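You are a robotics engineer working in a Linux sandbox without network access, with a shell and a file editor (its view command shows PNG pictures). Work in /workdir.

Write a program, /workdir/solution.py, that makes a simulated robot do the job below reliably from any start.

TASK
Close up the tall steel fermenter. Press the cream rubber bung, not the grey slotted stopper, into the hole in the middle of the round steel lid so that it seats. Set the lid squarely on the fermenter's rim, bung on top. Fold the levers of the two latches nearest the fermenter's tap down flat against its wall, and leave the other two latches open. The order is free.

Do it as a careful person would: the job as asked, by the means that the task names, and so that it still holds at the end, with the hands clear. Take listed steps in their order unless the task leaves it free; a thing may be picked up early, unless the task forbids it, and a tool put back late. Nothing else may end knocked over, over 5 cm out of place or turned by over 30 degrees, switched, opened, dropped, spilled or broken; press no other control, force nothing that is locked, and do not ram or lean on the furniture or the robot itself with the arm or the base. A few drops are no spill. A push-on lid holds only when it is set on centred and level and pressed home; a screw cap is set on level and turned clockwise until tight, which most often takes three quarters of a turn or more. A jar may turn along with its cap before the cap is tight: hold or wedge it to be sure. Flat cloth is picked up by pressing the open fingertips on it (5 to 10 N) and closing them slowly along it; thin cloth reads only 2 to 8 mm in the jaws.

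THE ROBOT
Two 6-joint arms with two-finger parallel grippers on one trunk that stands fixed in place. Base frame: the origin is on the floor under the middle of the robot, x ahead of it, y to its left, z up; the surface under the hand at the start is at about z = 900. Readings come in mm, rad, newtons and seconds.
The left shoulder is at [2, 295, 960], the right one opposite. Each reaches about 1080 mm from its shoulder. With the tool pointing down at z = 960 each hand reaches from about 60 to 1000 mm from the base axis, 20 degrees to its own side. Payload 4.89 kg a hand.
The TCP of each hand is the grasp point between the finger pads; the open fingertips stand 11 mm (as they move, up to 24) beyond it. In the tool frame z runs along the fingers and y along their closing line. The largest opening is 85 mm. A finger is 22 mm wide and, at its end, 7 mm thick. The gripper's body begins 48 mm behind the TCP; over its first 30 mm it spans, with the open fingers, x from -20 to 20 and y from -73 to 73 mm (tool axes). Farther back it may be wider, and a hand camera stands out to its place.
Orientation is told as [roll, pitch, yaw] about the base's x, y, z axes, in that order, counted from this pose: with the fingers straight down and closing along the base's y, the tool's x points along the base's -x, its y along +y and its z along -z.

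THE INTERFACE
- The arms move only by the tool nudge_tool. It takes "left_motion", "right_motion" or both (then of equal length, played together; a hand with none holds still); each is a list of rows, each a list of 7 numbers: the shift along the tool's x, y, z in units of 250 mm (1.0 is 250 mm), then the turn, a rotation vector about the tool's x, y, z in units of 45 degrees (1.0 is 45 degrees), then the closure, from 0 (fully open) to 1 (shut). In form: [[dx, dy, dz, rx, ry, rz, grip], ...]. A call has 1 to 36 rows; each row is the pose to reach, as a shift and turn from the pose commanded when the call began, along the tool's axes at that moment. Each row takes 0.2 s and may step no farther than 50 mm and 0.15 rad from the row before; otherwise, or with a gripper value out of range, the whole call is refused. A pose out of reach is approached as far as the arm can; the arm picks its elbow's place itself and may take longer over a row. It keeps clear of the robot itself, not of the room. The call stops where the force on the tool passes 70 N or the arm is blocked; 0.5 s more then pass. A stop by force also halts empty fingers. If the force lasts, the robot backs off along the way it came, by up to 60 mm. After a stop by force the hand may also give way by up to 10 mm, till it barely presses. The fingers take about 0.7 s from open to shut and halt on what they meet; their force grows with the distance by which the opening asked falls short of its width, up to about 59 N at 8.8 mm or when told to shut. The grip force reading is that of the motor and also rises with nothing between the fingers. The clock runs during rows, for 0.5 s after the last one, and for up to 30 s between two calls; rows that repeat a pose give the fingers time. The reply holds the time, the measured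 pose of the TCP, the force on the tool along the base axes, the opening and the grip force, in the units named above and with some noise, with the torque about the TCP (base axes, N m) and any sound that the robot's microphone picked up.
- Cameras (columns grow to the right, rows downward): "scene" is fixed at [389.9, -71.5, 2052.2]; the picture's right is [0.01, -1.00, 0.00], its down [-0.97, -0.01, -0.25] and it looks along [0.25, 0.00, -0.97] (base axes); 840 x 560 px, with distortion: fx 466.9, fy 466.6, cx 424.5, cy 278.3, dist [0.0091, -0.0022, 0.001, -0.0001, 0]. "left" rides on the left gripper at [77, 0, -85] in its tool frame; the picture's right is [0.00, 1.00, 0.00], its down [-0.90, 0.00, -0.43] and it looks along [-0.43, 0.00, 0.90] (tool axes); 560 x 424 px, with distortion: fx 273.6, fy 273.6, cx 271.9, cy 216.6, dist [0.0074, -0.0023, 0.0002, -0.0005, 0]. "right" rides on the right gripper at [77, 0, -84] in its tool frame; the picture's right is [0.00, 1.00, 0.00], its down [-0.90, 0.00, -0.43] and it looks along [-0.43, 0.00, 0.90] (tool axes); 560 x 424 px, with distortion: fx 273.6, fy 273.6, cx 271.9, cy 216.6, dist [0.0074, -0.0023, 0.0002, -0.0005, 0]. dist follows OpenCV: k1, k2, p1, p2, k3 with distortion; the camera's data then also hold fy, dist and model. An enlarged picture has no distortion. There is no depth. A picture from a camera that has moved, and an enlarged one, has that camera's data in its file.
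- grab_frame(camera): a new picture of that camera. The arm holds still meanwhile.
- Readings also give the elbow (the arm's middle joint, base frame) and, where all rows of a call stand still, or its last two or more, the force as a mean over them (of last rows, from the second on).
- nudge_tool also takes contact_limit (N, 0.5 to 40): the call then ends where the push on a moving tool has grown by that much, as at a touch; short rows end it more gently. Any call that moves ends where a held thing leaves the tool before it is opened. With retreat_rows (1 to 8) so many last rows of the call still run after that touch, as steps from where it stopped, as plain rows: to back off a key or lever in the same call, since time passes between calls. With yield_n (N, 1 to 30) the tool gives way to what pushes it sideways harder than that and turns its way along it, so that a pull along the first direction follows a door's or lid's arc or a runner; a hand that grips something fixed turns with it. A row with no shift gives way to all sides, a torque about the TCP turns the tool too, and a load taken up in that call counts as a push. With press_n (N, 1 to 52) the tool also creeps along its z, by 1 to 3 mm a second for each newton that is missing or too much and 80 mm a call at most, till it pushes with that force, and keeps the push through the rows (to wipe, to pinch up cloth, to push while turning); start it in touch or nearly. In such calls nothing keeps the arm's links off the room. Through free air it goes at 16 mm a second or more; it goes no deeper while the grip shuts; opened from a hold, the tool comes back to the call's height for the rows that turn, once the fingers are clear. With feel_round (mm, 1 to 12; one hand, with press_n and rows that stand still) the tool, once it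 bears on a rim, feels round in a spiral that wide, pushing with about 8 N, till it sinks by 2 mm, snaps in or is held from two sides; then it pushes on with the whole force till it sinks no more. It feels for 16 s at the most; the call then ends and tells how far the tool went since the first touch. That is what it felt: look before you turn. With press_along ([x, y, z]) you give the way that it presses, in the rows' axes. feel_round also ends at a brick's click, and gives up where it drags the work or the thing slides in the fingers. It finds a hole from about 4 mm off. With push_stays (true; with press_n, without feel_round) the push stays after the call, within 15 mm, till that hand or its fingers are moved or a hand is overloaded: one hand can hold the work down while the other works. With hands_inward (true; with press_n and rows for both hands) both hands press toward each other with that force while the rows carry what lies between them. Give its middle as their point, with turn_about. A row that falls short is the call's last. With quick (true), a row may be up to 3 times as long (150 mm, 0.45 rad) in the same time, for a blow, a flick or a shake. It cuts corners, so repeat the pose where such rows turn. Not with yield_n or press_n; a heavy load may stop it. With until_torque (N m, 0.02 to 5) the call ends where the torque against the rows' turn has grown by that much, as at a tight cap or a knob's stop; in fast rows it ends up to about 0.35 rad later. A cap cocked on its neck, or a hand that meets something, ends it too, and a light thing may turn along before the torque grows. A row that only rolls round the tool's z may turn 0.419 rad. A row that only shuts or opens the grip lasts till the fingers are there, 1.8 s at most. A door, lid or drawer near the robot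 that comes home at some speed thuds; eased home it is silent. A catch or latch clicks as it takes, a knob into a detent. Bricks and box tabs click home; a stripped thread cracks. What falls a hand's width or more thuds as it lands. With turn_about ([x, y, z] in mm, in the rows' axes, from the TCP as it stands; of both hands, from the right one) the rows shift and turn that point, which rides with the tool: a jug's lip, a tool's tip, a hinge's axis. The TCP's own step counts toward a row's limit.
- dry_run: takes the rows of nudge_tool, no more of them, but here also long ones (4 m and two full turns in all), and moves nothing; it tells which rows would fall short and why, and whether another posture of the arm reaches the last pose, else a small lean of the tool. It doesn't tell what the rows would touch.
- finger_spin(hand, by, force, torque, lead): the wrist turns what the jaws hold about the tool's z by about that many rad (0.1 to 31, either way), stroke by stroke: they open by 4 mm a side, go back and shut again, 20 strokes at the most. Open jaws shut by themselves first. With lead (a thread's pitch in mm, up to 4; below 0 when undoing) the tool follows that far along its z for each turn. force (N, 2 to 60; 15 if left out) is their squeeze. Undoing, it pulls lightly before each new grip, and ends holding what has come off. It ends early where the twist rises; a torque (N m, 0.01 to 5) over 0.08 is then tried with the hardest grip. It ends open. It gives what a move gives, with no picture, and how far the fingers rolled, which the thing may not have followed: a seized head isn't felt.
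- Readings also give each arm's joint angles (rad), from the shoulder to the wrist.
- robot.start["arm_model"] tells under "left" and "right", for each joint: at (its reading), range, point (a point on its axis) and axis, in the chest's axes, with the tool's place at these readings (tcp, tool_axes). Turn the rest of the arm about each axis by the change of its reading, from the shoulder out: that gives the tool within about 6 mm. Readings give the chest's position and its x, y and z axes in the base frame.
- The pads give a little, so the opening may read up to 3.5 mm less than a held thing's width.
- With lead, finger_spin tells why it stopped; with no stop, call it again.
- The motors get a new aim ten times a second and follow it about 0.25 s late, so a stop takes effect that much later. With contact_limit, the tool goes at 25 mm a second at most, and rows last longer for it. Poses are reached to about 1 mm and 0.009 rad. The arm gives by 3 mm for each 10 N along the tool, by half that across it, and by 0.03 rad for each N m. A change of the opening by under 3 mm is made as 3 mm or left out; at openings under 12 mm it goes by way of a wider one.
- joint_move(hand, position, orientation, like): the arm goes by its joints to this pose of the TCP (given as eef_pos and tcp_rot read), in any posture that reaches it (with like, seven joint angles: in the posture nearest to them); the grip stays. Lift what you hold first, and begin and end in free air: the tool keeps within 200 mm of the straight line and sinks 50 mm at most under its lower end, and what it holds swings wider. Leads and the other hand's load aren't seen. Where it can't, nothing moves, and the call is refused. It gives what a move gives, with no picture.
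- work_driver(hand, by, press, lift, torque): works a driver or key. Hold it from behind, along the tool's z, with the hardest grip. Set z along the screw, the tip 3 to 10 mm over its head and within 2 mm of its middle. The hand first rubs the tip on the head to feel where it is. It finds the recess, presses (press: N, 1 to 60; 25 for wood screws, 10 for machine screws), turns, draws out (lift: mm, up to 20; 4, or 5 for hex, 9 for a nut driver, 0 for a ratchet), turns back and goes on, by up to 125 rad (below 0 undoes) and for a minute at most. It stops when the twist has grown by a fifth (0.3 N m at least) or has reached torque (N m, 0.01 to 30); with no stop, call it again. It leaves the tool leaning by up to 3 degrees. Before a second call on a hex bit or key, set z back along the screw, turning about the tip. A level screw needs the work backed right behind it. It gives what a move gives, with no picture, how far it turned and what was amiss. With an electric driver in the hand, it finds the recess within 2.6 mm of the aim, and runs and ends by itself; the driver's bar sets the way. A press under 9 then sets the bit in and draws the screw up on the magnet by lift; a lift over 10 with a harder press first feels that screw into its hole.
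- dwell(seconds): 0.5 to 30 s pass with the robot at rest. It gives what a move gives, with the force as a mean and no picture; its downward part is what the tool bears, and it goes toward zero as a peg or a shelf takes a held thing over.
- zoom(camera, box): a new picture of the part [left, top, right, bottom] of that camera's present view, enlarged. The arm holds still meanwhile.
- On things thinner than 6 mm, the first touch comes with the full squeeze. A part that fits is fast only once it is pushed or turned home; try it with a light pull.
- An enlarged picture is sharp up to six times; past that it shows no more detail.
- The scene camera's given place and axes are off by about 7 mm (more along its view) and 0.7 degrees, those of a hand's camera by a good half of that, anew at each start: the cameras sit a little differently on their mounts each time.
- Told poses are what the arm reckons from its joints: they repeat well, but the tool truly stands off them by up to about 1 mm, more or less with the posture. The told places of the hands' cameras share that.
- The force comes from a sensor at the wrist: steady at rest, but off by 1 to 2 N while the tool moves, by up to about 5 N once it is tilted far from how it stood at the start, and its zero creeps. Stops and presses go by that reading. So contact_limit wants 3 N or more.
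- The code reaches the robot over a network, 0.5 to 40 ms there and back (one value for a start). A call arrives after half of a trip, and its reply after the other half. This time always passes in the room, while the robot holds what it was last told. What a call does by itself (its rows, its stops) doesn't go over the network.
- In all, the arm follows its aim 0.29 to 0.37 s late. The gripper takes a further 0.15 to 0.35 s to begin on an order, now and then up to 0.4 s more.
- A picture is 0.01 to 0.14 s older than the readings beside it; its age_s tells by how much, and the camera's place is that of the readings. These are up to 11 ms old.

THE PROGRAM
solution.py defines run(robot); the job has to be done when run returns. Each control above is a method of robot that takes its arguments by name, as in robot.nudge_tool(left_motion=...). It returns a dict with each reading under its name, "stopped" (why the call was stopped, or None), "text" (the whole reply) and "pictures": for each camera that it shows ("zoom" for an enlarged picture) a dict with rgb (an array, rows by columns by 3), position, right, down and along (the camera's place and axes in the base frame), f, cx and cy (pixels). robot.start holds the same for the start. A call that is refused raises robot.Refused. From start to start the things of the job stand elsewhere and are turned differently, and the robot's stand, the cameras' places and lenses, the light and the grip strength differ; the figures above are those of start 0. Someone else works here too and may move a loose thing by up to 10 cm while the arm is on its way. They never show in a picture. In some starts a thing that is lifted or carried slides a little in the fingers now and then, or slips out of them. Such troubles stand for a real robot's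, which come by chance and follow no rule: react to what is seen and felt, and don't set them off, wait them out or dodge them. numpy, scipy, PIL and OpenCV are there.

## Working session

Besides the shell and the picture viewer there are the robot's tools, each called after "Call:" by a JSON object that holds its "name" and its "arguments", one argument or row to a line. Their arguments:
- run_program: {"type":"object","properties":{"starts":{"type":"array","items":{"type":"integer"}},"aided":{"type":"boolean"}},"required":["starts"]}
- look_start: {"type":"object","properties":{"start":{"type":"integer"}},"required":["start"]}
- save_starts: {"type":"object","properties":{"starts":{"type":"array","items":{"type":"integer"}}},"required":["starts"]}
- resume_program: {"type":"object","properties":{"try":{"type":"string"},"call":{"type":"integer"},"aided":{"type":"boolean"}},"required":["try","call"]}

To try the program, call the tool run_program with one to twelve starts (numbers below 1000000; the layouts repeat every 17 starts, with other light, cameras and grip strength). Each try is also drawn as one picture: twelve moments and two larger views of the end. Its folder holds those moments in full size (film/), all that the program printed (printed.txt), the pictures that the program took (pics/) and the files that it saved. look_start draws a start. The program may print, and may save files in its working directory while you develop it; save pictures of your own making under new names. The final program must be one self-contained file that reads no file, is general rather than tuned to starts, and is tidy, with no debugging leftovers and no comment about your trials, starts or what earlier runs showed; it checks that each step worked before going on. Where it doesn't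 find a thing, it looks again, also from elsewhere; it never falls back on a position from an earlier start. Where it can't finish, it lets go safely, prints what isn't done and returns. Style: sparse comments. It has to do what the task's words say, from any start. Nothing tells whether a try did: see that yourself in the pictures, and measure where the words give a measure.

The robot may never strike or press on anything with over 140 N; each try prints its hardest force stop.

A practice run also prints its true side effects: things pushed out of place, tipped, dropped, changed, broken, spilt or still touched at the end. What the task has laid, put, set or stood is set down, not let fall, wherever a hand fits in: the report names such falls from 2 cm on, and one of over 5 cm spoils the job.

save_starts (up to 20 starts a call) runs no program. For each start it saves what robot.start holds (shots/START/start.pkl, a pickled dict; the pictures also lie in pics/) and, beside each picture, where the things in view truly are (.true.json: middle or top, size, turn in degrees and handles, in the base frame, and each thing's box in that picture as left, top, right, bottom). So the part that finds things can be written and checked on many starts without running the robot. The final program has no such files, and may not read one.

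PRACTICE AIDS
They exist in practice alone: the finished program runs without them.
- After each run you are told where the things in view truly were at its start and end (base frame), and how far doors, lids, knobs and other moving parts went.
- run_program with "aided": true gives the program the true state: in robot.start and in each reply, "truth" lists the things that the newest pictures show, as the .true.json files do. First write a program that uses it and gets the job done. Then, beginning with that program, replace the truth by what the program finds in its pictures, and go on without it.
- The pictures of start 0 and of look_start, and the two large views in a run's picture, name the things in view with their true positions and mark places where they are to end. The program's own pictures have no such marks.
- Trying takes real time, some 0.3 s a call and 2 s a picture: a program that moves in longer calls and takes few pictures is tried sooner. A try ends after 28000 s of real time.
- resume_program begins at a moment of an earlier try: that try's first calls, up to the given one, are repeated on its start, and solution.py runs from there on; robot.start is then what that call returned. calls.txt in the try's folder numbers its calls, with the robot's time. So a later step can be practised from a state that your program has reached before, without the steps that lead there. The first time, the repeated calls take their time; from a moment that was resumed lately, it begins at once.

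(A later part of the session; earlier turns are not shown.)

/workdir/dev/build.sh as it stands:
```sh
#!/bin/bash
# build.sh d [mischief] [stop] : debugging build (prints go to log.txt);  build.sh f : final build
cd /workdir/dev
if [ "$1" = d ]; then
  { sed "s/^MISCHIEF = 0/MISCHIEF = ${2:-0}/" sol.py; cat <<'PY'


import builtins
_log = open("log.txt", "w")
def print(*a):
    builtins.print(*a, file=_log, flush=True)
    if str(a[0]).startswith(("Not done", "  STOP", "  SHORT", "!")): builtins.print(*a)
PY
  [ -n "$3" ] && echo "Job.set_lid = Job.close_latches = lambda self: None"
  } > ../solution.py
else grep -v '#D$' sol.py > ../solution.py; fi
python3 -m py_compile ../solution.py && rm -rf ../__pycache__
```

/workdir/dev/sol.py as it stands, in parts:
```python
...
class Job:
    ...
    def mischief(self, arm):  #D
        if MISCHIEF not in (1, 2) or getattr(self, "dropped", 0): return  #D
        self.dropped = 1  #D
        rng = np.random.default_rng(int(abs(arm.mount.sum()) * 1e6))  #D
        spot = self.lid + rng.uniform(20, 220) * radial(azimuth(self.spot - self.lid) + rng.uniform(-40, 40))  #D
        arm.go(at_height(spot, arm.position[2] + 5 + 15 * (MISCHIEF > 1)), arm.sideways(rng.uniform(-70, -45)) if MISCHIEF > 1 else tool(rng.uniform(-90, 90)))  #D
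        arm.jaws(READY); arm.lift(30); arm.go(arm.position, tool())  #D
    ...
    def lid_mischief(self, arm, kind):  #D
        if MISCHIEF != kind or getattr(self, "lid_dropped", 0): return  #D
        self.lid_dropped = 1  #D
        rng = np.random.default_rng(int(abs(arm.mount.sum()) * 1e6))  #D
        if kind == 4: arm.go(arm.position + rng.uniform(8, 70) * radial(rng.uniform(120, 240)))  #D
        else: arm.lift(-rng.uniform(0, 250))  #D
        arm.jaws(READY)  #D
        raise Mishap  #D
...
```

```bash
cd /workdir/runs; for s in 100 101 102 103 104 105; do echo == $s; grep -E 'TRUE.*bung|STUDY|changed|put down|tumbled gr|heard|STOP|SHORT|bad' 017_start$s/log.txt | awk '{k=$1 $5 $6 $7 $8} k!=p{print} {p=k}' | cut -c1-200 | tail -n +2 | head -22; done
```

```text
== 100
     changed (([545.7 -21.6 925.2] 0.926 0.377) ([816.9  -4.9 925.2] 0.808 0.0654) ([494.1 -73.3 925.2] 0.834 0.0514) ([784.5  21.2 925.2] 0.821 0.0548))
      TRUE 58.8 drilled bung [553.0, -30.0, 931.0] 24 [910.0, 953.0]
  STUDY [553.7 -28.4 931.5] [-28.  -22.  -93.4] 21.0 0.9
  tumbled gripped t=93.5 left [553.4 -28.1 947.1] [   0.    0. -142.] F [-0.2  0.3  3.6] T [ 4. -5.  0.] w 33.1 g 14.9
      TRUE 93.5 drilled bung [553.0, -29.0, 931.0] 24 [910.0, 953.0]
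  STOP 103.2 stopped in row 9 (left hand): the held thing left the tool; the commanded pose is now the measured one
  put down t=103.2 left [541.8 244.5 970.2] [-4.4 10.3 44.4] F [ 0.3 -0.3  1. ] T [ 7.  3. -2.] w 30.4 g 0.0
      TRUE 103.2 drilled bung [532.0, 254.0, 916.0] 84 [892.0, 941.0]
     changed (([521.6 261.7 925.2] 0.796 0.142) ([816.9  -4.8 925.2] 0.812 0.0645) ([494.  -73.3 925.2] 0.832 0.0503) ([784.4  21.1 925.2] 0.82 0.0537))
      TRUE 120.9 drilled bung [532.0, 254.0, 917.0] 84 [892.0, 941.0]
  STUDY [532.5 254.9 916.7] [-42.4 -89.5 -13.7] 82.0 0.82
  tumbled gripped t=154.4 left [532.  255.1 932.6] [  -0.2    0.1 -115.3] F [-0.2  0.2  1.6] T [ 3.  0. -1.] w 33.1 g 17.7
      TRUE 154.4 drilled bung [531.0, 254.0, 916.0] 84 [892.0, 941.0]
  put down t=170.1 left [541.7 251.7 927.1] [-0.5 59.7 89.3] F [0.6 0.2 2.9] T [35.  3. -3.] w 33.1 g 18.1
      TRUE 170.1 drilled bung [541.0, 239.0, 918.0] 24 [897.0, 938.0]
     changed (([531.9 253.6 925.2] 0.97 0.0885) ([817.1  -4.9 925.2] 0.809 0.0638) ([494.  -73.4 925.2] 0.833 0.051) ([784.5  21.1 925.2] 0.818 0.0528))
      TRUE 190.6 drilled bung [541.0, 245.0, 913.0] 0 [900.0, 925.0]
  STUDY [541.8 246.7 912.5] [  4.6   5.5 -99.7] 4.0 0.89
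      TRUE 228.7 drilled bung [547.0, -79.0, 950.0] 0 [938.0, 963.0]
      TRUE 232.6 drilled bung [502.0, -81.0, 948.0] 0 [936.0, 961.0]
      TRUE 240.8 drilled bung [502.0, -81.0, 932.0] 0 [919.0, 944.0]
   251.0 heard: snap
== 101
     changed (([516.5 113.1 925.2] 0.823 0.385) ([453.9  20.2 925.2] 0.795 0.0632) ([201.5 120.7 925.2] 0.852 0.0298) ([510.9 131.1 925.2] 0.661 0.148))
      TRUE 60.5 drilled bung [518.0, 119.0, 926.0] 75 [899.0, 954.0]
  STUDY [518.4 119.8 925.5] [-29.8 -91.6 -27. ] 74.0 0.91
  tumbled gripped t=96.1 left [518.5 119.5 940.6] [   0.3   -0.1 -108.2] F [ 0.5 -0.1  0.7] T [3. 8. 1.] w 33.6 g 15.2
  put down t=111.6 left [500.7 235.  923.5] [-0.3 59.8 89.7] F [-1.6 -3.4  0.9] T [29. -1. 31.] w 33.6 g 14.8
      TRUE 111.6 drilled bung [501.0, 223.0, 916.0] 14 [898.0, 934.0]
     changed (([500.6 217.4 925.2] 0.958 0.0704) ([453.8  20.2 925.2] 0.793 0.0655) ([201.4 120.6 925.2] 0.845 0.0302) ([746.5  10.  925.2] 0.851 0.0264))
      TRUE 132.2 drilled bung [501.0, 227.0, 913.0] 0 [900.0, 925.0]
  STUDY [502.  227.6 911.9] [  4.9   1.8 -99.9] 3.0 0.92
      TRUE 168.7 drilled bung [497.0, 29.0, 951.0] 0 [938.0, 964.0]
      TRUE 172.8 drilled bung [453.0, 28.0, 948.0] 0 [935.0, 960.0]
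      TRUE 181.2 drilled bung [453.0, 28.0, 932.0] 0 [919.0, 944.0]
   191.0 heard: snap
== 102
     changed (([444.7  61.9 924.5] 0.809 0.205) ([466.6 -46.9 924.5] 0.791 0.0346) ([736.5 -47.6 924.5] 0.842 0.0157) ([761.2 -98.  924.5] 0.792 0.0256))
      TRUE 59.8 drilled bung [459.0, 57.0, 926.0] 76 [899.0, 954.0]
  STUDY [459.4  56.8 925.4] [ 14.9 -96.2 -22.9] 77.0 0.88
  tumbled gripped t=94.1 left [459.5  56.4 940.1] [  0.3  -0.1 -81.1] F [ 0.5  1.6 -0.3] T [-19.   5.   2.] w 33.1 g 17.2
      TRUE 94.1 drilled bung [460.0, 57.0, 926.0] 76 [899.0, 954.0]
  put down t=108.8 left [490.3 148.6 921. ] [ 0.1 59.7 90.1] F [-0.3  1.7 -1.6] T [-34.  -9.  12.] w 32.4 g 14.1
      TRUE 108.8 drilled bung [491.0, 134.0, 919.0] 11 [902.0, 936.0]
     changed (([482.1 141.9 924.5] 0.968 0.157) ([466.4 -47.2 924.5] 0.785 0.0345) ([736.5 -43.3 924.5] 0.821 0.0165) ([736.3 -48.5 924.5] 0.824 0.0155))
      TRUE 129.9 drilled bung [491.0, 137.0, 913.0] 0 [900.0, 925.0]
  STUDY [491.2 136.2 911.9] [ 10.7  -2.7 -99.4] 6.0 0.89
      TRUE 166.1 drilled bung [518.0, -52.0, 953.0] 1 [940.0, 965.0]
      TRUE 166.1 drilled bung [518.0, -51.0, 953.0] 1 [940.0, 966.0]
      TRUE 170.1 drilled bung [474.0, -51.0, 949.0] 1 [936.0, 962.0]
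      TRUE 178.3 drilled bung [474.0, -51.0, 932.0] 0 [919.0, 944.0]
   188.1 heard: snap
== 103
     changed (([388.9  69.6 924.3] 0.963 0.0833) ([415.4  80.8 924.3] 0.659 0.179) ([219.6 -51.2 924.3] 0.802 0.0396) ([220.9 -45.9 924.3] 0.793 0.0408))
      TRUE 59.8 drilled bung [380.0, 74.0, 913.0] 0 [900.0, 925.0]
  STUDY [380.3  73.9 911.2] [  3.5  -1.6 -99.9] 2.0 0.92
      TRUE 96.3 drilled bung [466.0, -137.0, 950.0] 0 [938.0, 963.0]
      TRUE 100.0 drilled bung [421.0, -137.0, 948.0] 0 [936.0, 961.0]
      TRUE 108.3 drilled bung [421.0, -137.0, 932.0] 0 [919.0, 944.0]
   117.8 heard: snap
== 104
     changed (([534.3 -41.1 925.5] 0.881 0.349) ([527.4 -30.7 925.5] 0.733 0.272) ([530.7 -12.7 925.5] 0.739 0.127) ([ 519.5 -135.4  925.5] 0.831 0.0612))
      TRUE 58.9 drilled bung [522.0, -41.0, 927.0] 70 [901.0, 953.0]
  STUDY [522.2 -41.  927.8] [ 23.3  91.4 -33.2] 71.0 0.92
  tumbled gripped t=93.6 left [522.1 -41.1 942.5] [   0.1   -0.2 -104.5] F [-0.1  0.   0.8] T [ 0. -2. -1.] w 33.6 g 11.2
  put down t=108.7 left [562.  139.5 928.4] [  0.  -44.9 -89.7] F [0.2 0.7 0.9] T [0. 3. 4.] w 33.6 g 11.5
      TRUE 108.7 drilled bung [562.0, 129.0, 918.0] 25 [897.0, 939.0]
     changed (([576.  133.5 925.5] 0.97 0.206) ([ 519.3 -135.5  925.5] 0.827 0.0602) ([797.  -40.9 925.5] 0.799 0.0586) ([799.7 -56.3 925.5] 0.797 0.0581))
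      TRUE 129.6 drilled bung [562.0, 136.0, 913.0] 0 [900.0, 925.0]
  STUDY [562.3 135.9 913.2] [   1.5   -0.6 -100. ] 1.0 0.94
      TRUE 166.1 drilled bung [554.0, -135.0, 951.0] 0 [938.0, 963.0]
      TRUE 169.6 drilled bung [506.0, -136.0, 948.0] 0 [935.0, 960.0]
      TRUE 177.9 drilled bung [507.0, -136.0, 932.0] 0 [919.0, 944.0]
   187.6 heard: snap
== 105
     changed (([516.5 -52.4 924.6] 0.869 0.418) ([762.2 -49.8 924.6] 0.828 0.0419) ([ 464.4 -149.1  924.6] 0.791 0.0499) ([203.6  60.1 924.6] 0.828 0.0334))
      TRUE 61.5 drilled bung [520.0, -51.0, 926.0] 75 [900.0, 952.0]
  STUDY [519.1 -51.5 925.9] [-36.8 -89.4 -25.7] 75.0 0.9
  tumbled gripped t=97.0 left [519.8 -51.9 941.1] [   0.3    0.  -112.2] F [-0.5 -0.1  1.3] T [ 1. -5.  0.] w 33.1 g 14.7
      TRUE 97.0 drilled bung [520.0, -52.0, 926.0] 75 [900.0, 952.0]
  put down t=112.7 left [495.6 193.5 922.6] [ 0.4 60.2 90.3] F [ 0.5  1.  -1. ] T [-22.  23.  -9.] w 33.1 g 15.2
      TRUE 112.7 drilled bung [496.0, 180.0, 916.0] 15 [898.0, 934.0]
     changed (([493.  183.  924.6] 0.95 0.13) ([203.3  60.3 924.6] 0.836 0.0347) ([762.2 -49.9 924.6] 0.819 0.0401) ([ 464.4 -148.6  924.6] 0.778 0.05))
      TRUE 133.7 drilled bung [496.0, 184.0, 913.0] 0 [900.0, 925.0]
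  STUDY [495.7 183.7 911. ] [  3.2   1.3 -99.9] 2.0 0.92
      TRUE 172.2 drilled bung [510.0, -149.0, 952.0] 0 [939.0, 964.0]
      TRUE 176.2 drilled bung [465.0, -148.0, 948.0] 0 [936.0, 961.0]
      TRUE 184.6 drilled bung [465.0, -148.0, 932.0] 0 [919.0, 944.0]
   194.6 heard: snap
```

```bash
cd /workdir/dev; ./build.sh d 4; echo "Job.close_latches = lambda self: None" >> ../solution.py
```

```text
(no output)
```

Call:
{"name": "run_program", "arguments": {
  "starts": [106,107,108,109],
  "aided": true
}}

```text
start 106: the program ran to its end; ended at 232 s after 190 calls; force stops 0; side effects: none; picture: runs/018_start106/film.png
truly, at the start (base frame, mm): fermenter lid middle [439.0, 16.0, 915.0], turned -93.0 degrees; fermenter rim top [867.0, 37.0, 1217.0], turned -90.0 degrees; front right lid latch middle [779.0, -91.0, 1188.0], turned to 100.0 degrees (shut 0.0, open 100.0); front left lid latch middle [739.0, 125.0, 1188.0], turned to 100.0 degrees (shut 0.0, open 100.0); front left latch bail middle [731.0, 131.0, 1227.0], turned to -118.0 degrees (shut 0.0, open -118.0); front right latch bail middle [773.0, -99.0, 1227.0], turned to -118.0 degrees (shut 0.0, open -118.0)
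truly, at the end (base frame, mm): fermenter lid middle [866.0, 37.0, 1227.0], turned -7.0 degrees; fermenter rim top [867.0, 37.0, 1217.0], turned -90.0 degrees; front right lid latch middle [780.0, -88.0, 1171.0], turned to 47.6 degrees (shut 0.0, open 100.0); front left lid latch middle [739.0, 125.0, 1188.0], turned to 99.8 degrees (shut 0.0, open 100.0)
truly, parts that move: front right lid latch turns from 0 (shut) to 100 (open) degrees: 100 at the start, 47.6 to 100 on the way, 47.6 at the end; front left lid latch turns from 0 (shut) to 100 (open) degrees: 100 at the start, 99.8 to 100 on the way, 99.8 at the end; front left latch bail turns from 0 (shut) to -118 (open) degrees: -118 at the start, -118 to -117.7 on the way, -117.7 at the end; front right latch bail turns from 0 (shut) to -118 (open) degrees: -118 at the start, -118 to -56.1 on the way, -56.1 at the end; fermenter valve lever turns from 0 (shut) to 90 (open) degrees: 0 at the start, 0 to 0 on the way, 0 at the end; back left latch bail turns from 0 (shut) to -118 (open) degrees: -118 at the start, -118 to -117.7 on the way, -117.7 at the end; back right latch bail turns from 0 (shut) to -118 (open) degrees: -118 at the start, -118 to -117.7 on the way, -117.7 at the end; back left lid latch turns from 0 (shut) to 100 (open) degrees: 100 at the start, 99.8 to 100 on the way, 99.8 at the end
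! mishap 107.3 False
! mishap 157.9 True

start 107: the program ran to its end; ended at 160 s after 129 calls; force stops 0; side effects: none; picture: runs/018_start107/film.png
truly, at the start (base frame, mm): fermenter lid middle [505.0, 37.0, 915.0], turned 87.0 degrees; fermenter rim top [917.0, 37.0, 1217.0], turned -90.0 degrees; front right lid latch middle [829.0, -91.0, 1188.0], turned to 100.0 degrees (shut 0.0, open 100.0); front left lid latch middle [789.0, 125.0, 1188.0], turned to 100.0 degrees (shut 0.0, open 100.0)
truly, at the end (base frame, mm): fermenter lid middle [918.0, 36.0, 1227.0], turned 122.0 degrees; fermenter rim top [917.0, 37.0, 1217.0], turned -90.0 degrees; front right lid latch middle [829.0, -91.0, 1188.0], turned to 99.9 degrees (shut 0.0, open 100.0); front left lid latch middle [791.0, 124.0, 1173.0], turned to 53.9 degrees (shut 0.0, open 100.0)
truly, parts that move: front right lid latch turns from 0 (shut) to 100 (open) degrees: 100 at the start, 99.9 to 100 on the way, 99.9 at the end; front left lid latch turns from 0 (shut) to 100 (open) degrees: 100 at the start, 53.9 to 100 on the way, 53.9 at the end; front left latch bail turns from 0 (shut) to -118 (open) degrees: -118 at the start, -118 to -63.7 on the way, -63.7 at the end; fermenter valve lever turns from 0 (shut) to 90 (open) degrees: 0 at the start, 0 to 0 on the way, 0 at the end; front right latch bail turns from 0 (shut) to -118 (open) degrees: -118 at the start, -118 to -117.9 on the way, -117.9 at the end; back left latch bail turns from 0 (shut) to -118 (open) degrees: -118 at the start, -118 to -117.9 on the way, -117.9 at the end; back right latch bail turns from 0 (shut) to -118 (open) degrees: -118 at the start, -118 to -117.9 on the way, -117.9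 at the end; back left lid latch turns from 0 (shut) to 100 (open) degrees: 100 at the start, 99.9 to 100 on the way, 99.9 at the end
! mishap 108.2 False

start 108: the program ran to its end; ended at 177 s after 148 calls; force stops 0; side effects: none; picture: runs/018_start108/film.png
truly, at the start (base frame, mm): fermenter lid middle [419.0, -150.0, 915.0], turned -88.0 degrees; fermenter rim top [817.0, -63.0, 1217.0], turned -90.0 degrees; front right lid latch middle [729.0, -191.0, 1188.0], turned to 100.0 degrees (shut 0.0, open 100.0); front left lid latch middle [689.0, 25.0, 1188.0], turned to 100.0 degrees (shut 0.0, open 100.0); front left latch bail middle [681.0, 31.0, 1227.0], turned to -118.0 degrees (shut 0.0, open -118.0); front right latch bail middle [723.0, -199.0, 1227.0], turned to -118.0 degrees (shut 0.0, open -118.0); drilled bung middle [450.0, 130.0, 912.0], turned -90.0 degrees
truly, at the end (base frame, mm): fermenter lid middle [816.0, -63.0, 1227.0], turned -121.0 degrees; fermenter rim top [817.0, -63.0, 1217.0], turned -90.0 degrees; front right lid latch middle [729.0, -191.0, 1188.0], turned to 99.9 degrees (shut 0.0, open 100.0); front left lid latch middle [689.0, 25.0, 1188.0], turned to 99.9 degrees (shut 0.0, open 100.0)
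truly, parts that move: front right lid latch turns from 0 (shut) to 100 (open) degrees: 100 at the start, 99.9 to 100 on the way, 99.9 at the end; front left lid latch turns from 0 (shut) to 100 (open) degrees: 100 at the start, 99.9 to 100 on the way, 99.9 at the end; front left latch bail turns from 0 (shut) to -118 (open) degrees: -118 at the start, -118 to -117.9 on the way, -117.9 at the end; front right latch bail turns from 0 (shut) to -118 (open) degrees: -118 at the start, -118 to -117.9 on the way, -117.9 at the end; fermenter valve lever turns from 0 (shut) to 90 (open) degrees: 0 at the start, 0 to 0 on the way, 0 at the end; back left lid latch turns from 0 (shut) to 100 (open) degrees: 100 at the start, 99.9 to 100 on the way, 99.9 at the end; pump carton lid turns from 0 (shut) to 160 (open) degrees: -0 at the start, -0 to -0 on the way, -0 at the end; controller down key slides from 0 (shut) to 1 (open) mm: -0 at the start, -0 to -0 on the way, -0 at the end
! mishap 125.9 False

start 109: the program ran to its end; ended at 180 s after 148 calls; force stops 0; side effects: none; picture: runs/018_start109/film.png
truly, at the start (base frame, mm): fermenter lid middle [448.0, -114.0, 915.0], turned -180.0 degrees; fermenter rim top [867.0, -63.0, 1217.0], turned -90.0 degrees; front right lid latch middle [779.0, -191.0, 1188.0], turned to 100.0 degrees (shut 0.0, open 100.0); front left lid latch middle [739.0, 25.0, 1188.0], turned to 100.0 degrees (shut 0.0, open 100.0); front left latch bail middle [731.0, 31.0, 1227.0], turned to -118.0 degrees (shut 0.0, open -118.0)
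truly, at the end (base frame, mm): fermenter lid middle [865.0, -62.0, 1227.0], turned 147.0 degrees; fermenter rim top [867.0, -63.0, 1217.0], turned -90.0 degrees; front right lid latch middle [782.0, -186.0, 1169.0], turned to 37.5 degrees (shut 0.0, open 100.0); front left lid latch middle [740.0, 25.0, 1188.0], turned to 99.9 degrees (shut 0.0, open 100.0)
truly, parts that move: front right lid latch turns from 0 (shut) to 100 (open) degrees: 100 at the start, 37.5 to 100 on the way, 37.5 at the end; front left lid latch turns from 0 (shut) to 100 (open) degrees: 100 at the start, 99.9 to 100 on the way, 99.9 at the end; front left latch bail turns from 0 (shut) to -118 (open) degrees: -118 at the start, -118 to -117.8 on the way, -117.8 at the end; fermenter valve lever turns from 0 (shut) to 90 (open) degrees: 0 at the start, 0 to 0 on the way, 0 at the end; front right latch bail turns from 0 (shut) to -118 (open) degrees: -118 at the start, -118 to -44.3 on the way, -44.3 at the end; back right latch bail turns from 0 (shut) to -118 (open) degrees: -118 at the start, -118 to -117.9 on the way, -117.9 at the end; back left latch bail turns from 0 (shut) to -118 (open) degrees: -118 at the start, -118 to -117.7 on the way, -117.7 at the end; back right lid latch turns from 0 (shut) to 100 (open) degrees: 100 at the start, 99.9 to 100 on the way, 99.9 at the end
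! mishap 127.6 False
```

```bash
cd /workdir/runs; for s in 106 107 108 109; do echo == $s; sed -n '/RIM/,$p' 018_start$s/log.txt | grep -v -E '^     (hole|cream|rim|bung) |TRUE.*bung' | cut -c1-150 | head -42; done
```

```text
== 106
  RIM [ 875.3   49.  1217.7] 0.87 1.015 [ 867.9   47.5 1230.1] [235.8 145.8 325.8  55.8]
  lid touch [435.8  25.5 951.8] t=86.0 left [435.7  25.6 952.4] [ -0.1 -50.  -66.7] F [ 1.2 -0.2  2.5] T [ 21.  18. -10.] w 60.8 g 0.0
  lid gripped t=90.1 left [436.   25.  956.6] [  0.  -49.8 -66.8] F [-0.5 -0.4  2.9] T [18. 13. -4.] w 35.5 g 57.0
  lid lifted 4.6 t=92.9 left [436.1  25.3 971.1] [  0.  -49.7 -66.8] F [ 0.7 -0.1 -2.4] T [18. 15. -9.] w 35.5 g 56.7
  lid up t=98.2 left [ 506.    26.2 1315.2] [  0.1 -50.3 -24.6] F [ 2.3  1.  -4.3] T [-13.  24. -21.] w 35.5 g 57.5
      TRUE 98.2 fermenter lid [516.0, 22.0, 1274.0] 0 [1257.0, 1291.0]
  OFFSET rim_outline [0. 0. 0.] [ 0.1 -0.2  0. ] 0.86 2
  OFFSET lid_outline [-360.2  -26.8   42.3] [7.8 9.2 0. ] 0.71 2
  lid over t=104.0 left [ 858.8   43.6 1313.8] [  0.3 -49.8 -25.3] F [ 2.1  1.1 -4.1] T [-13.  25. -22.] w 35.5 g 57.2
! mishap 107.3 False
      TRUE 114.4 fermenter lid [846.0, 19.0, 1237.0] 4 [1212.0, 1262.0]
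  ALOFT (array([-13.8, -16. ,   0. ]), array([-0.6, -0.1,  1. ]))
  lid touch [ 844.8   28.3 1262.8] t=122.8 left [ 844.3   28.3 1275.1] [  0.2 -50.1 -26.8] F [2.3 0.7 1.8] T [-12.  30. -21.] w 60.8 g 0.0
  lid touch [ 837.4   27.  1275.1] t=128.8 left [ 837.2   27.4 1275.4] [ -0.3 -50.4 -26.3] F [2.8 0.7 1.3] T [-12.  35. -21.] w 60.8 g 0.8
  lid gripped t=132.9 left [ 837.3   26.5 1279.5] [  0.  -49.5 -26.6] F [2.5 0.5 0.4] T [ -6.  25. -18.] w 35.5 g 56.8
  lid lifted 4.4 t=135.8 left [ 837.4   27.  1293.8] [  0.  -49.4 -26.6] F [ 2.2  0.8 -3.8] T [ -9.  27. -21.] w 35.5 g 56.8
  lid over t=138.4 left [ 857.8   43.8 1315. ] [  0.3 -50.2 -25.2] F [ 2.1  0.3 -3.9] T [ -4.  25. -13.] w 35.5 g 57.1
      TRUE 138.4 fermenter lid [868.0, 37.0, 1272.0] 3 [1248.0, 1295.0]
  OFFSET lid_outline [-0.1  0.1 42.2] [-6.5 -4.2  0. ] 0.57 4
      TRUE 140.7 fermenter lid [874.0, 42.0, 1237.0] 3 [1213.0, 1261.0]
  OFFSET lid_outline [-0.5  0.1  7.5] [1.7 0.7 0. ] 0.66 2
  lid down [0.7 0.3 1. ] t=143.8 left [ 862.6   46.7 1273.7] [  2.1 -50.5 -27.2] F [ 2.2  1.  -0.7] T [ 16.  10. -23.] w 35.5 g 56.9
      TRUE 143.8 fermenter lid [873.0, 41.0, 1230.0] 2 [1210.0, 1251.0]
  OFFSET lid_outline [0.7 0.3 1. ] [2.4 1.9 0. ] 0.73 1
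      TRUE 145.4 fermenter lid [871.0, 40.0, 1236.0] 4 [1209.0, 1263.0]
  OFFSET lid_outline [0.5 1.1 6.4] [-2.8 -2.6  0. ] 0.55 1
  lid down [-0.5  0.3  2.1] t=148.6 left [ 862.2   47.7 1274.9] [  1.2 -50.3 -26.1] F [ 1.8  0.7 -2. ] T [ 11.  17. -13.] w 35.5 g 56.7
      TRUE 148.6 fermenter lid [873.0, 42.0, 1232.0] 2 [1210.0, 1254.0]
  OFFSET lid_outline [-0.5  0.3  2.1] [3.1 1.3 0. ] 0.7 0
      TRUE 150.2 fermenter lid [870.0, 40.0, 1237.0] 4 [1210.0, 1264.0]
  OFFSET lid_outline [ 0.2 -1.2  7.6] [-2.8 -1.4  0. ] 0.53 1
  lid down [0.4 1.1 1.1] t=153.3 left [ 862.6   48.2 1273.9] [  2.1 -50.3 -27.1] F [ 2.4  0.5 -0.3] T [ 20.  18. -22.] w 35.5 g 56.9
      TRUE 153.3 fermenter lid [873.0, 42.0, 1231.0] 2 [1210.0, 1251.0]
  OFFSET lid_outline [0.4 1.1 1.1] [2.3 2.2 0. ] 0.72 1
      TRUE 154.8 fermenter lid [871.0, 40.0, 1236.0] 4 [1209.0, 1263.0]
  OFFSET lid_outline [0.3 0.5 6.3] [-2.2 -2.7  0. ] 0.55 1
  lid down [-0.1 -0.6  1.9] t=157.9 left [ 862.2   47.4 1274.7] [  1.3 -50.3 -26.3] F [ 2.6  1.1 -1.8] T [ 11.  23. -23.] w 35.5 g 57.3
      TRUE 157.9 fermenter lid [873.0, 41.0, 1232.0] 2 [1210.0, 1254.0]
  OFFSET lid_outline [-0.1 -0.6  1.9] [2.5 2.3 0. ] 0.7 1
! mishap 157.9 True
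      TRUE 180.7 fermenter lid [557.0, -139.0, 915.0] 0 [900.0, 931.0]
  ALOFT None
== 107
  RIM [ 917.6   24.9 1217.1] 0.87 0.995 [ 919.9   25.6 1212.9] [235.2 145.2 325.2  55.2]
  lid touch [499.8  46.2 951.3] t=86.8 left [500.1  46.6 951.6] [  0.  -50.1 -60.7] F [-3.6  1.9  0.4] T [-22. -39.  29.] w 60.1 g 0.4
  lid gripped t=90.9 left [499.6  45.7 956.2] [  0.3 -49.6 -60.9] F [-3.7  2.8 -0.4] T [-31. -37.  25.] w 35.5 g 43.8
  lid lifted 4.8 t=93.8 left [499.2  46.  970.5] [  0.3 -49.5 -60.9] F [-3.3  2.9 -5.9] T [-39. -38.  17.] w 35.5 g 44.5
  lid up t=99.0 left [ 548.9   41.1 1314.8] [ -0.4 -50.2 -24.8] F [-3.6  1.2 -6.4] T [-19. -52.   9.] w 35.5 g 44.1
      TRUE 99.0 fermenter lid [559.0, 36.0, 1274.0] 1 [1257.0, 1291.0]
  OFFSET rim_outline [0. 0. 0.] [ 0.1 -0.1  0. ] 0.85 2
  OFFSET lid_outline [-359.6   11.9   42. ] [ 0.9 -9.9  0. ] 0.73 2
  lid over t=104.8 left [ 907.6   39.9 1315. ] [  0.3 -49.9 -24.4] F [-3.4  0.8 -6.5] T [-16. -50.  13.] w 35.5 g 44.5
! mishap 108.2 False
      TRUE 115.4 fermenter lid [874.0, 66.0, 1237.0] 5 [1207.0, 1267.0]
  ALOFT (array([-35.8,  30.3,   0. ]), array([-0.5, -0.2,  1. ]))
  lid touch [ 871.8   69.  1262.3] t=123.9 left [ 872.2   68.9 1273. ] [  0.1 -49.8 -23.7] F [-3.5  1.  -2. ] T [-19. -56.  12.] w 60.5 g 0.1
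  lid touch [ 866.1   66.7 1273. ] t=129.9 left [ 865.5   66.9 1272.4] [  0.  -50.1 -23.2] F [-3.6  1.1 -1.3] T [-18. -48.  10.] w 60.5 g 0.0
  lid gripped t=134.1 left [ 866.7   67.2 1276.7] [ -0.2 -50.1 -23.1] F [-3.8  1.3 -2. ] T [-23. -57.   9.] w 35.5 g 43.8
  lid lifted 4.4 t=137.0 left [ 866.9   66.7 1291.5] [ -0.2 -50.1 -23.1] F [-3.8  1.5 -6.4] T [-22. -55.   5.] w 35.5 g 43.8
  lid over t=139.7 left [ 908.5   38.8 1315. ] [ -0.1 -50.  -24.2] F [-3.5  1.  -6.1] T [-16. -49.  12.] w 35.5 g 43.9
      TRUE 139.7 fermenter lid [915.0, 36.0, 1273.0] 3 [1248.0, 1299.0]
  OFFSET lid_outline [ 0.5 -0.3 42.4] [-8.6  0.7  0. ] 0.67 3
      TRUE 142.0 fermenter lid [923.0, 36.0, 1239.0] 3 [1213.0, 1264.0]
  OFFSET lid_outline [-0.2  0.4  7.7] [ 1.9 -0.4  0. ] 0.69 1
  lid down [-0.9 -0.2 -3.8] t=145.4 left [ 913.8   39.  1268.8] [ -0.6 -50.2 -23.8] F [-6.3  1.6 -5.8] T [-15. -36.  11.] w 35.5 g 44.5
      TRUE 145.4 fermenter lid [922.0, 35.0, 1227.0] 0 [1211.0, 1243.0]
  OFFSET lid_outline [-0.9 -0.2 -3.8] [ 5.4 -1.9  0. ] 0.66 1
      TRUE 147.1 fermenter lid [918.0, 37.0, 1239.0] 1 [1220.0, 1259.0]
      TRUE 147.1 fermenter lid [918.0, 37.0, 1240.0] 1 [1220.0, 1259.0]
  OFFSET lid_outline [0.9 0.4 8.5] [-0.6  1.   0. ] 0.66 2
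  lid down [-0.3 -0.3 -4.2] t=150.7 left [ 909.5   39.9 1268.3] [ -0.8 -50.4 -23.5] F [-4.   0.8 -3.8] T [-13. -42.  15.] w 35.5 g 43.7
      TRUE 150.7 fermenter lid [918.0, 36.0, 1227.0] 0 [1211.0, 1242.0]
  OFFSET lid_outline [-0.3 -0.3 -4.2] [ 0.5 -0.8  0. ] 0.65 1
  ALOFT (array([ 0.8, -0.6,  0. ]), array([-0.6, -0.2,  1. ]))
  OFFSET lid_outline [-0. -0. -6.] [ 1.5 -0.8  0. ] 0.77 2
== 108
  RIM [ 821.6  -63.8 1216.7] 0.89 1.0 [ 821.6  -63.8 1216.7] [235. 145. 325.  55.]
  MOUNT right 6 [-0.7  1.2  0.3] [0.2 0.1 0.1] mark [ 418.5 -151.1  942.8] res 0.59
  lid touch [ 413.5 -159.4  950.9] t=104.8 right [ 413.3 -159.6  951.1] [  0.  -50.   56.7] F [-0.2  1.  -3. ] T [ 20. -28. -13.] w 60.3 g 0.3
  lid gripped t=108.9 right [ 413.1 -159.6  955.4] [  0.  -50.1  57.1] F [-1.3  0.2 -3.3] T [ 31. -31. -15.] w 35.5 g 54.8
  lid lifted 5.2 t=111.8 right [ 413.4 -159.3  970.4] [  0.  -50.   57.2] F [-0.6  0.8 -8.4] T [ 25. -29. -14.] w 35.5 g 54.6
  lid up t=116.9 right [ 460.5 -142.1 1314. ] [ -0.2 -49.9  25.3] F [ 1.3  0.2 -8. ] T [ 10. -22.   0.] w 35.5 g 54.7
      TRUE 116.9 fermenter lid [470.0, -138.0, 1274.0] 0 [1258.0, 1290.0]
  OFFSET rim_outline [0. 0. 0.] [0.1 0.  0. ] 0.89 2
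  OFFSET lid_outline [-351.8  -74.3   41.8] [3.9 0.8 0. ] 0.72 2
  lid over t=122.8 right [ 809.3  -70.3 1314.3] [ -0.2 -49.7  24.9] F [ 1.6  0.7 -8.3] T [  7. -20.  -2.] w 35.5 g 55.0
! mishap 125.9 False
      TRUE 132.9 fermenter lid [796.0, -71.0, 1231.0] 2 [1208.0, 1253.0]
  ALOFT (array([-21.7,  -7.2,   0. ]), array([-0.3, -0.1,  1. ]))
  lid touch [ 787.   -76.1 1261.9] t=142.7 right [ 787.1  -75.9 1266.5] [ -0.2 -50.4  25.7] F [ 1.8  1.5 -3.4] T [ -1. -23.  -9.] w 60.3 g 0.4
  lid touch [ 785.5  -76.6 1266.5] t=148.8 right [ 785.9  -76.6 1266.3] [ -0.3 -49.8  25.4] F [ 0.9  0.5 -2.4] T [  6. -30.  -2.] w 60.3 g 0.2
  lid gripped t=153.1 right [ 784.8  -77.3 1270.9] [  0.1 -50.3  25.7] F [ 0.7  0.9 -3.3] T [  6. -29.  -8.] w 35.5 g 52.8
  lid lifted 4.7 t=156.0 right [ 785.1  -76.7 1285.2] [  0.1 -50.2  25.7] F [ 1.1  0.7 -8.7] T [ 10. -30.  -6.] w 35.5 g 53.0
  lid over t=158.6 right [ 807.8  -69.2 1314.2] [  0.1 -50.1  24.6] F [ 0.4  0.5 -7.9] T [  6. -30.  -5.] w 35.5 g 52.6
      TRUE 158.6 fermenter lid [819.0, -64.0, 1274.0] 2 [1252.0, 1296.0]
  OFFSET lid_outline [-0.2  0.1 41.7] [4.3 0.3 0. ] 0.76 2
      TRUE 160.7 fermenter lid [815.0, -64.0, 1241.0] 2 [1220.0, 1262.0]
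  OFFSET lid_outline [-0.2 -0.3  8.5] [0.3 0.1 0. ] 0.77 2
  lid down [-0.2  0.1 -5.7] t=164.3 right [ 803.2  -69.8 1266.8] [  0.3 -50.2  25. ] F [ 0.4  0.3 -5.8] T [ 15. -31.  -5.] w 35.5 g 52.4
      TRUE 164.3 fermenter lid [814.0, -65.0, 1227.0] 0 [1211.0, 1242.0]
  OFFSET lid_outline [-0.2  0.1 -5.7] [-2.6 -1.4  0. ] 0.77 2
      TRUE 165.9 fermenter lid [817.0, -63.0, 1241.0] 1 [1223.0, 1258.0]
  OFFSET lid_outline [ 0.3 -0.3  8.2] [0.3 0.1 0. ] 0.73 1
  lid down [-0.6  0.2 -5.6] t=169.4 right [ 805.   -68.5 1266.9] [  0.3 -50.3  24.7] F [ 0.6  1.1 -5.3] T [  4. -18.  -7.] w 35.5 g 52.1
      TRUE 169.4 fermenter lid [816.0, -63.0, 1227.0] 0 [1211.0, 1242.0]
  OFFSET lid_outline [-0.6  0.2 -5.6] [-0.8 -0.1  0. ] 0.77 2
  ALOFT (array([-2. ,  0.3,  0. ]), array([-0.4, -0.1,  1. ]))
  OFFSET lid_outline [-0. -0. -6.] [-1.1  0.3  0. ] 0.8 2
== 109
  RIM [ 872.2  -59.3 1217.6] 0.85 0.995 [ 873.6  -58.6 1213.3] [234.5 144.5 324.5  54.5]
  MOUNT right 6 [1.1 1.8 3.7] [-0.2 -0.5 -0. ] mark [ 446.8 -114.9  942.1] res 1.19
  lid touch [ 441.3 -123.   951.7] t=106.0 right [ 441.8 -123.5  950.5] [  0.2 -50.1  58. ] F [ 3.  -3.5  2.2] T [13. 34. 47.] w 60.5 g 0.0
  lid gripped t=110.2 right [ 441.1 -122.8  954.7] [ -0.5 -49.8  59. ] F [ 2.4 -3.6  1. ] T [18. 28. 42.] w 35.6 g 50.7
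  lid lifted 4.7 t=113.1 right [ 441.3 -122.5  969.6] [ -0.5 -49.7  59. ] F [ 2.8 -3.6 -3.8] T [17. 32. 46.] w 35.6 g 50.6
  lid up t=118.5 right [ 505.7 -110.2 1315.2] [  0.1 -50.3  24.1] F [ 4.3 -2.2 -5.5] T [18. 33. 41.] w 35.6 g 50.3
      TRUE 118.5 fermenter lid [515.0, -105.0, 1276.0] 1 [1259.0, 1293.0]
  OFFSET rim_outline [0. 0. 0.] [ 0.3 -0.1  0. ] 0.84 2
  OFFSET lid_outline [-357.1  -46.6   42.3] [4.5 8.9 0. ] 0.74 2
  lid over t=124.4 right [ 858.3  -73.6 1312.4] [  0.  -49.7  23.6] F [ 3.8 -1.8 -5.1] T [10. 33. 34.] w 35.6 g 50.4
! mishap 127.6 False
      TRUE 134.6 fermenter lid [829.0, -109.0, 1237.0] 5 [1209.0, 1264.0]
  ALOFT (array([-35. , -42.9,   0. ]), array([-0.3, -0.1,  1. ]))
  lid touch [ 823.4 -114.8 1262.7] t=144.3 right [ 823.9 -114.6 1271.2] [ -0.5 -50.1  22.1] F [ 4.6 -2.  -1. ] T [17. 33. 40.] w 60.5 g 0.0
  lid touch [ 820.9 -116.  1271.2] t=150.4 right [ 821.2 -115.7 1269.8] [ -0.1 -50.2  21.8] F [ 4.3 -1.4 -0.1] T [ 8. 24. 30.] w 60.5 g 0.4
  lid gripped t=154.8 right [ 821.  -116.4 1274.2] [  0.4 -49.8  21.5] F [ 4.6 -0.4 -0.9] T [19. 35. 37.] w 35.6 g 52.3
  lid lifted 4.4 t=157.7 right [ 821.5 -116.3 1288.7] [  0.3 -49.7  21.5] F [ 4.3 -1.7 -5.5] T [14. 34. 32.] w 35.6 g 52.6
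  lid over t=160.7 right [ 857.9  -72.7 1315.2] [ -0.3 -50.1  23.8] F [ 4.1 -2.5 -5.4] T [21. 33. 43.] w 35.6 g 52.3
      TRUE 160.7 fermenter lid [868.0, -68.0, 1275.0] 2 [1254.0, 1296.0]
      TRUE 160.7 fermenter lid [867.0, -68.0, 1275.0] 2 [1255.0, 1296.0]
  OFFSET lid_outline [ 0.1 -0.1 42.1] [-0.  -6.9  0. ] 0.69 2
      TRUE 162.9 fermenter lid [867.0, -62.0, 1241.0] 2 [1220.0, 1262.0]
  OFFSET lid_outline [-0.1 -0.4  7.9] [0.4 0.6 0. ] 0.69 2
  lid down [-0.6  1.4 -6.2] t=166.7 right [ 857.3  -65.8 1266.9] [  1.3 -50.   22.6] F [ 4.6 -1.8 -3.9] T [20. 47. 43.] w 35.6 g 52.3
      TRUE 166.7 fermenter lid [867.0, -60.0, 1227.0] 0 [1211.0, 1242.0]
  OFFSET lid_outline [-0.6  1.4 -6.2] [2.3 2.1 0. ] 0.74 2
      TRUE 168.4 fermenter lid [865.0, -65.0, 1241.0] 2 [1220.0, 1262.0]
  OFFSET lid_outline [-0.3 -1.3  7.1] [-0.3 -1.2  0. ] 0.7 2
  lid down [-0.3  0.8 -6.4] t=172.0 right [ 855.3  -67.4 1266.6] [  1.4 -50.3  22.5] F [ 4.2 -2.1 -3.5] T [40. 32. 40.] w 35.6 g 53.0
      TRUE 172.0 fermenter lid [865.0, -62.0, 1227.0] 0 [1211.0, 1243.0]
  OFFSET lid_outline [-0.3  0.8 -6.4] [-0.2  1.   0. ] 0.75 2
      TRUE 180.1 fermenter lid [865.0, -62.0, 1227.0] 0 [1211.0, 1242.0]
  ALOFT (array([-2.1,  0.6,  0. ]), array([-0.3, -0.2,  1. ]))
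  OFFSET lid_outline [-0. -0. -6.] [-1.3  1.5  0. ] 0.78 2
```

```bash
cd /workdir/dev; sed -i 's/if MISCHIEF != kind or getattr/if MISCHIEF not in (kind, kind + 2) or getattr/; s/if MISCHIEF not in (1, 2) or getattr/if MISCHIEF not in (1, 2, 5) or getattr/' sol.py; ./build.sh d 5
```

```text
(no output)
```

Call:
{"name": "run_program", "arguments": {
  "starts": [110,111,112,113,114],
  "aided": true
}}

```text
start 110: the program ran to its end; ended at 354 s after 255 calls; force stops 0; side effects: none; picture: runs/019_start110/film.png
truly, at the start (base frame, mm): fermenter lid middle [457.0, -169.0, 915.0], turned -86.0 degrees; fermenter rim top [867.0, -63.0, 1217.0], turned -90.0 degrees; front right lid latch middle [779.0, -191.0, 1188.0], turned to 100.0 degrees (shut 0.0, open 100.0); front left lid latch middle [739.0, 25.0, 1188.0], turned to 100.0 degrees (shut 0.0, open 100.0); front left latch bail middle [731.0, 31.0, 1227.0], turned to -118.0 degrees (shut 0.0, open -118.0)
truly, at the end (base frame, mm): fermenter lid middle [867.0, -64.0, 1227.0], turned -142.0 degrees; fermenter rim top [867.0, -63.0, 1217.0], turned -90.0 degrees; front right lid latch middle [788.0, -177.0, 1164.0], turned to 0.0 degrees (shut 0.0, open 100.0); front left lid latch middle [753.0, 15.0, 1164.0], turned to 0.1 degrees (shut 0.0, open 100.0)
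truly, parts that move: front right lid latch turns from 0 (shut) to 100 (open) degrees: 100 at the start, 0 to 100 on the way, 0 at the end; front left lid latch turns from 0 (shut) to 100 (open) degrees: 100 at the start, 0.1 to 100 on the way, 0.1 at the end; front left latch bail turns from 0 (shut) to -118 (open) degrees: -118 at the start, -118 to -0.1 on the way, -0.1 at the end; front right latch bail turns from 0 (shut) to -118 (open) degrees: -118 at the start, -118 to -0 on the way, -0 at the end; fermenter valve lever turns from 0 (shut) to 90 (open) degrees: 0 at the start, 0 to 0 on the way, -0 at the end; back left lid latch turns from 0 (shut) to 100 (open) degrees: 100 at the start, 99.8 to 100 on the way, 99.8 at the end; controller down key slides from 0 (shut) to 1 (open) mm: -0 at the start, -0 to -0 on the way, -0 at the end; controller set key slides from 0 (shut) to 1 (open) mm: -0 at the start, -0 to -0 on the way, -0 at the end
! mishap 241.1 False

start 111: the program ran to its end; ended at 454 s after 269 calls; force stops 0; side effects: fermenter lid was dropped, not set down; picture: runs/019_start111/film.png
truly, at the start (base frame, mm): fermenter lid middle [456.0, -90.0, 915.0], turned 95.0 degrees; fermenter rim top [867.0, -13.0, 1217.0], turned -90.0 degrees; front right lid latch middle [779.0, -141.0, 1188.0], turned to 100.0 degrees (shut 0.0, open 100.0); front left lid latch middle [739.0, 75.0, 1188.0], turned to 100.0 degrees (shut 0.0, open 100.0); front left latch bail middle [731.0, 81.0, 1227.0], turned to -118.0 degrees (shut 0.0, open -118.0); front right latch bail middle [773.0, -149.0, 1227.0], turned to -118.0 degrees (shut 0.0, open -118.0)
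truly, at the end (base frame, mm): fermenter lid middle [514.0, -79.0, 915.0], turned 63.0 degrees; fermenter rim top [867.0, -13.0, 1217.0], turned -90.0 degrees; front right lid latch middle [779.0, -141.0, 1188.0], turned to 100.0 degrees (shut 0.0, open 100.0); front left lid latch middle [739.0, 75.0, 1188.0], turned to 100.0 degrees (shut 0.0, open 100.0)
truly, parts that move: front right lid latch turns from 0 (shut) to 100 (open) degrees: 100 at the start, 100 to 100 on the way, 100 at the end; front left lid latch turns from 0 (shut) to 100 (open) degrees: 100 at the start, 100 to 100 on the way, 100 at the end; front left latch bail turns from 0 (shut) to -118 (open) degrees: -118 at the start, -118 to -118 on the way, -118 at the end; front right latch bail turns from 0 (shut) to -118 (open) degrees: -118 at the start, -118 to -118 on the way, -118 at the end; fermenter valve lever turns from 0 (shut) to 90 (open) degrees: 0 at the start, 0 to 0 on the way, 0 at the end; back left lid latch turns from 0 (shut) to 100 (open) degrees: 100 at the start, 100 to 100 on the way, 100 at the end; back left latch bail turns from 0 (shut) to -118 (open) degrees: -118 at the start, -118 to -118 on the way, -118 at the end; pump carton lid turns from 0 (shut) to 160 (open) degrees: -0 at the start, -0 to -0 on the way, -0 at the end
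  STOP 107.2 stopped in row 15 (left hand): the held thing left the tool; the commanded pose is now the measured one
! mishap 360.6 False
Not done: setting the lid on, folding the latches (the lid would not sit on the rim).

start 112: the program ran to its end; ended at 700 s after 377 calls; force stops 0; side effects: bung tipped; fermenter was pushed out of place; picture: runs/019_start112/film.png
truly, at the start (base frame, mm): fermenter lid middle [465.0, -50.0, 915.0], turned 93.0 degrees; fermenter rim top [867.0, 37.0, 1217.0], turned -90.0 degrees; front right lid latch middle [779.0, -91.0, 1188.0], turned to 100.0 degrees (shut 0.0, open 100.0); front left lid latch middle [739.0, 125.0, 1188.0], turned to 100.0 degrees (shut 0.0, open 100.0); front left latch bail middle [731.0, 131.0, 1227.0], turned to -118.0 degrees (shut 0.0, open -118.0); front right latch bail middle [773.0, -99.0, 1227.0], turned to -118.0 degrees (shut 0.0, open -118.0)
truly, at the end (base frame, mm): fermenter lid middle [465.0, -50.0, 915.0], turned 93.0 degrees; fermenter rim top [907.0, 112.0, 1217.0], turned -123.0 degrees; front right lid latch middle [763.0, 52.0, 1188.0], turned to 99.2 degrees (shut 0.0, open 100.0); front left lid latch middle [848.0, 255.0, 1187.0], turned to 97.9 degrees (shut 0.0, open 100.0)
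truly, parts that move: front right lid latch turns from 0 (shut) to 100 (open) degrees: 100 at the start, 99.2 to 100 on the way, 99.2 at the end; front left lid latch turns from 0 (shut) to 100 (open) degrees: 100 at the start, 97.9 to 100 on the way, 97.9 at the end; front left latch bail turns from 0 (shut) to -118 (open) degrees: -118 at the start, -118 to -115.5 on the way, -115.5 at the end; front right latch bail turns from 0 (shut) to -118 (open) degrees: -118 at the start, -118 to -117 on the way, -117 at the end; fermenter valve lever turns from 0 (shut) to 90 (open) degrees: 0 at the start, 0 to 0 on the way, 0 at the end; back right lid latch turns from 0 (shut) to 100 (open) degrees: 100 at the start, 100 to 100 on the way, 100 at the end; back left lid latch turns from 0 (shut) to 100 (open) degrees: 100 at the start, 99.4 to 100 on the way, 99.4 at the end; back right latch bail turns from 0 (shut) to -118 (open) degrees: -118 at the start, -118 to -118 on the way, -118 at the end
  STOP 101.5 stopped in row 19 (left hand): the held thing left the tool; the commanded pose is now the measured one
  STOP 158.7 stopped in row 20 (left hand): the held thing left the tool; the commanded pose is now the measured one
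  SHORT left [ 875.7 -278.4 1075.2] [ 701.9 -136.9 1074. ]
  SHORT left [ 812.7 -237.3 1075.2] [ 705.3 -140.5 1071.8]
  SHORT left [ 826.2 -306.4 1075.2] [ 707.1 -144.9 1069.7]
  SHORT left [ 858.4 -259.9 1075.2] [ 710.5 -146.4 1068.4]
  SHORT left [ 876.7 -243.4 1075.2] [ 697.9  -51.8 1187.8]
  SHORT left [ 181.7 -278.4 1075.2] [ 188.  -271.  1076.2]
  SHORT left [ 132.7 -250.8 1075.2] [ 188.  -271.  1076.2]
  SHORT left [ 132.7 -328.1 1075.2] [ 181.9 -277.6 1076.4]
  SHORT left [ 168.1 -289.5 1075.2] [ 180.9 -278.6 1076.5]
Not done: seating the bung, setting the lid on, folding the latches (the bung was lost).

start 113: the program ran to its end; ended at 440 s after 289 calls; force stops 0; side effects: none; picture: runs/019_start113/film.png
truly, at the start (base frame, mm): fermenter lid middle [459.0, -104.0, 915.0], turned -6.0 degrees; fermenter rim top [867.0, -63.0, 1217.0], turned -90.0 degrees; front right lid latch middle [779.0, -191.0, 1188.0], turned to 100.0 degrees (shut 0.0, open 100.0); front left lid latch middle [739.0, 25.0, 1188.0], turned to 100.0 degrees (shut 0.0, open 100.0); front left latch bail middle [731.0, 31.0, 1227.0], turned to -118.0 degrees (shut 0.0, open -118.0); front right latch bail middle [773.0, -199.0, 1227.0], turned to -118.0 degrees (shut 0.0, open -118.0); drilled bung middle [500.0, 130.0, 912.0], turned -90.0 degrees
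truly, at the end (base frame, mm): fermenter lid middle [868.0, -63.0, 1227.0], turned -72.0 degrees; fermenter rim top [867.0, -63.0, 1217.0], turned -90.0 degrees; front right lid latch middle [788.0, -177.0, 1164.0], turned to 0.0 degrees (shut 0.0, open 100.0); front left lid latch middle [753.0, 15.0, 1164.0], turned to 0.1 degrees (shut 0.0, open 100.0)
truly, parts that move: front right lid latch turns from 0 (shut) to 100 (open) degrees: 100 at the start, 0 to 100 on the way, 0 at the end; front left lid latch turns from 0 (shut) to 100 (open) degrees: 100 at the start, 0.1 to 100 on the way, 0.1 at the end; front left latch bail turns from 0 (shut) to -118 (open) degrees: -118 at the start, -118 to -0.1 on the way, -0.1 at the end; front right latch bail turns from 0 (shut) to -118 (open) degrees: -118 at the start, -118 to -0 on the way, -0 at the end; fermenter valve lever turns from 0 (shut) to 90 (open) degrees: 0 at the start, 0 to 0 on the way, 0 at the end; back left lid latch turns from 0 (shut) to 100 (open) degrees: 100 at the start, 99.7 to 100 on the way, 99.7 at the end; back right latch bail turns from 0 (shut) to -118 (open) degrees: -118 at the start, -118 to -117.6 on the way, -117.6 at the end; back left latch bail turns from 0 (shut) to -118 (open) degrees: -118 at the start, -118 to -117.6 on the way, -117.6 at the end
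! mishap 320.9 False

start 114: the program ran to its end; ended at 372 s after 254 calls; force stops 0; side effects: none; picture: runs/019_start114/film.png
truly, at the start (base frame, mm): fermenter lid middle [500.0, -88.0, 915.0], turned 89.0 degrees; fermenter rim top [917.0, -13.0, 1217.0], turned -90.0 degrees; front right lid latch middle [829.0, -141.0, 1188.0], turned to 100.0 degrees (shut 0.0, open 100.0); front left lid latch middle [789.0, 75.0, 1188.0], turned to 100.0 degrees (shut 0.0, open 100.0); front left latch bail middle [781.0, 81.0, 1227.0], turned to -118.0 degrees (shut 0.0, open -118.0)
truly, at the end (base frame, mm): fermenter lid middle [917.0, -14.0, 1227.0], turned 29.0 degrees; fermenter rim top [917.0, -13.0, 1217.0], turned -90.0 degrees; front right lid latch middle [838.0, -127.0, 1164.0], turned to 0.0 degrees (shut 0.0, open 100.0); front left lid latch middle [803.0, 66.0, 1164.0], turned to 0.1 degrees (shut 0.0, open 100.0)
truly, parts that move: front right lid latch turns from 0 (shut) to 100 (open) degrees: 100 at the start, 0 to 100 on the way, 0 at the end; front left lid latch turns from 0 (shut) to 100 (open) degrees: 100 at the start, 0.1 to 100 on the way, 0.1 at the end; front left latch bail turns from 0 (shut) to -118 (open) degrees: -118 at the start, -118 to -0.1 on the way, -0.1 at the end; front right latch bail turns from 0 (shut) to -118 (open) degrees: -118 at the start, -118 to -0 on the way, -0 at the end; fermenter valve lever turns from 0 (shut) to 90 (open) degrees: 0 at the start, 0 to 0 on the way, 0 at the end; back left lid latch turns from 0 (shut) to 100 (open) degrees: 100 at the start, 99.7 to 100 on the way, 99.7 at the end; pump carton lid turns from 0 (shut) to 160 (open) degrees: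 -0 at the start, -0 to -0 on the way, -0 at the end; controller down key slides from 0 (shut) to 1 (open) mm: -0 at the start, -0 to -0 on the way, -0 at the end
! mishap 252.9 False
```

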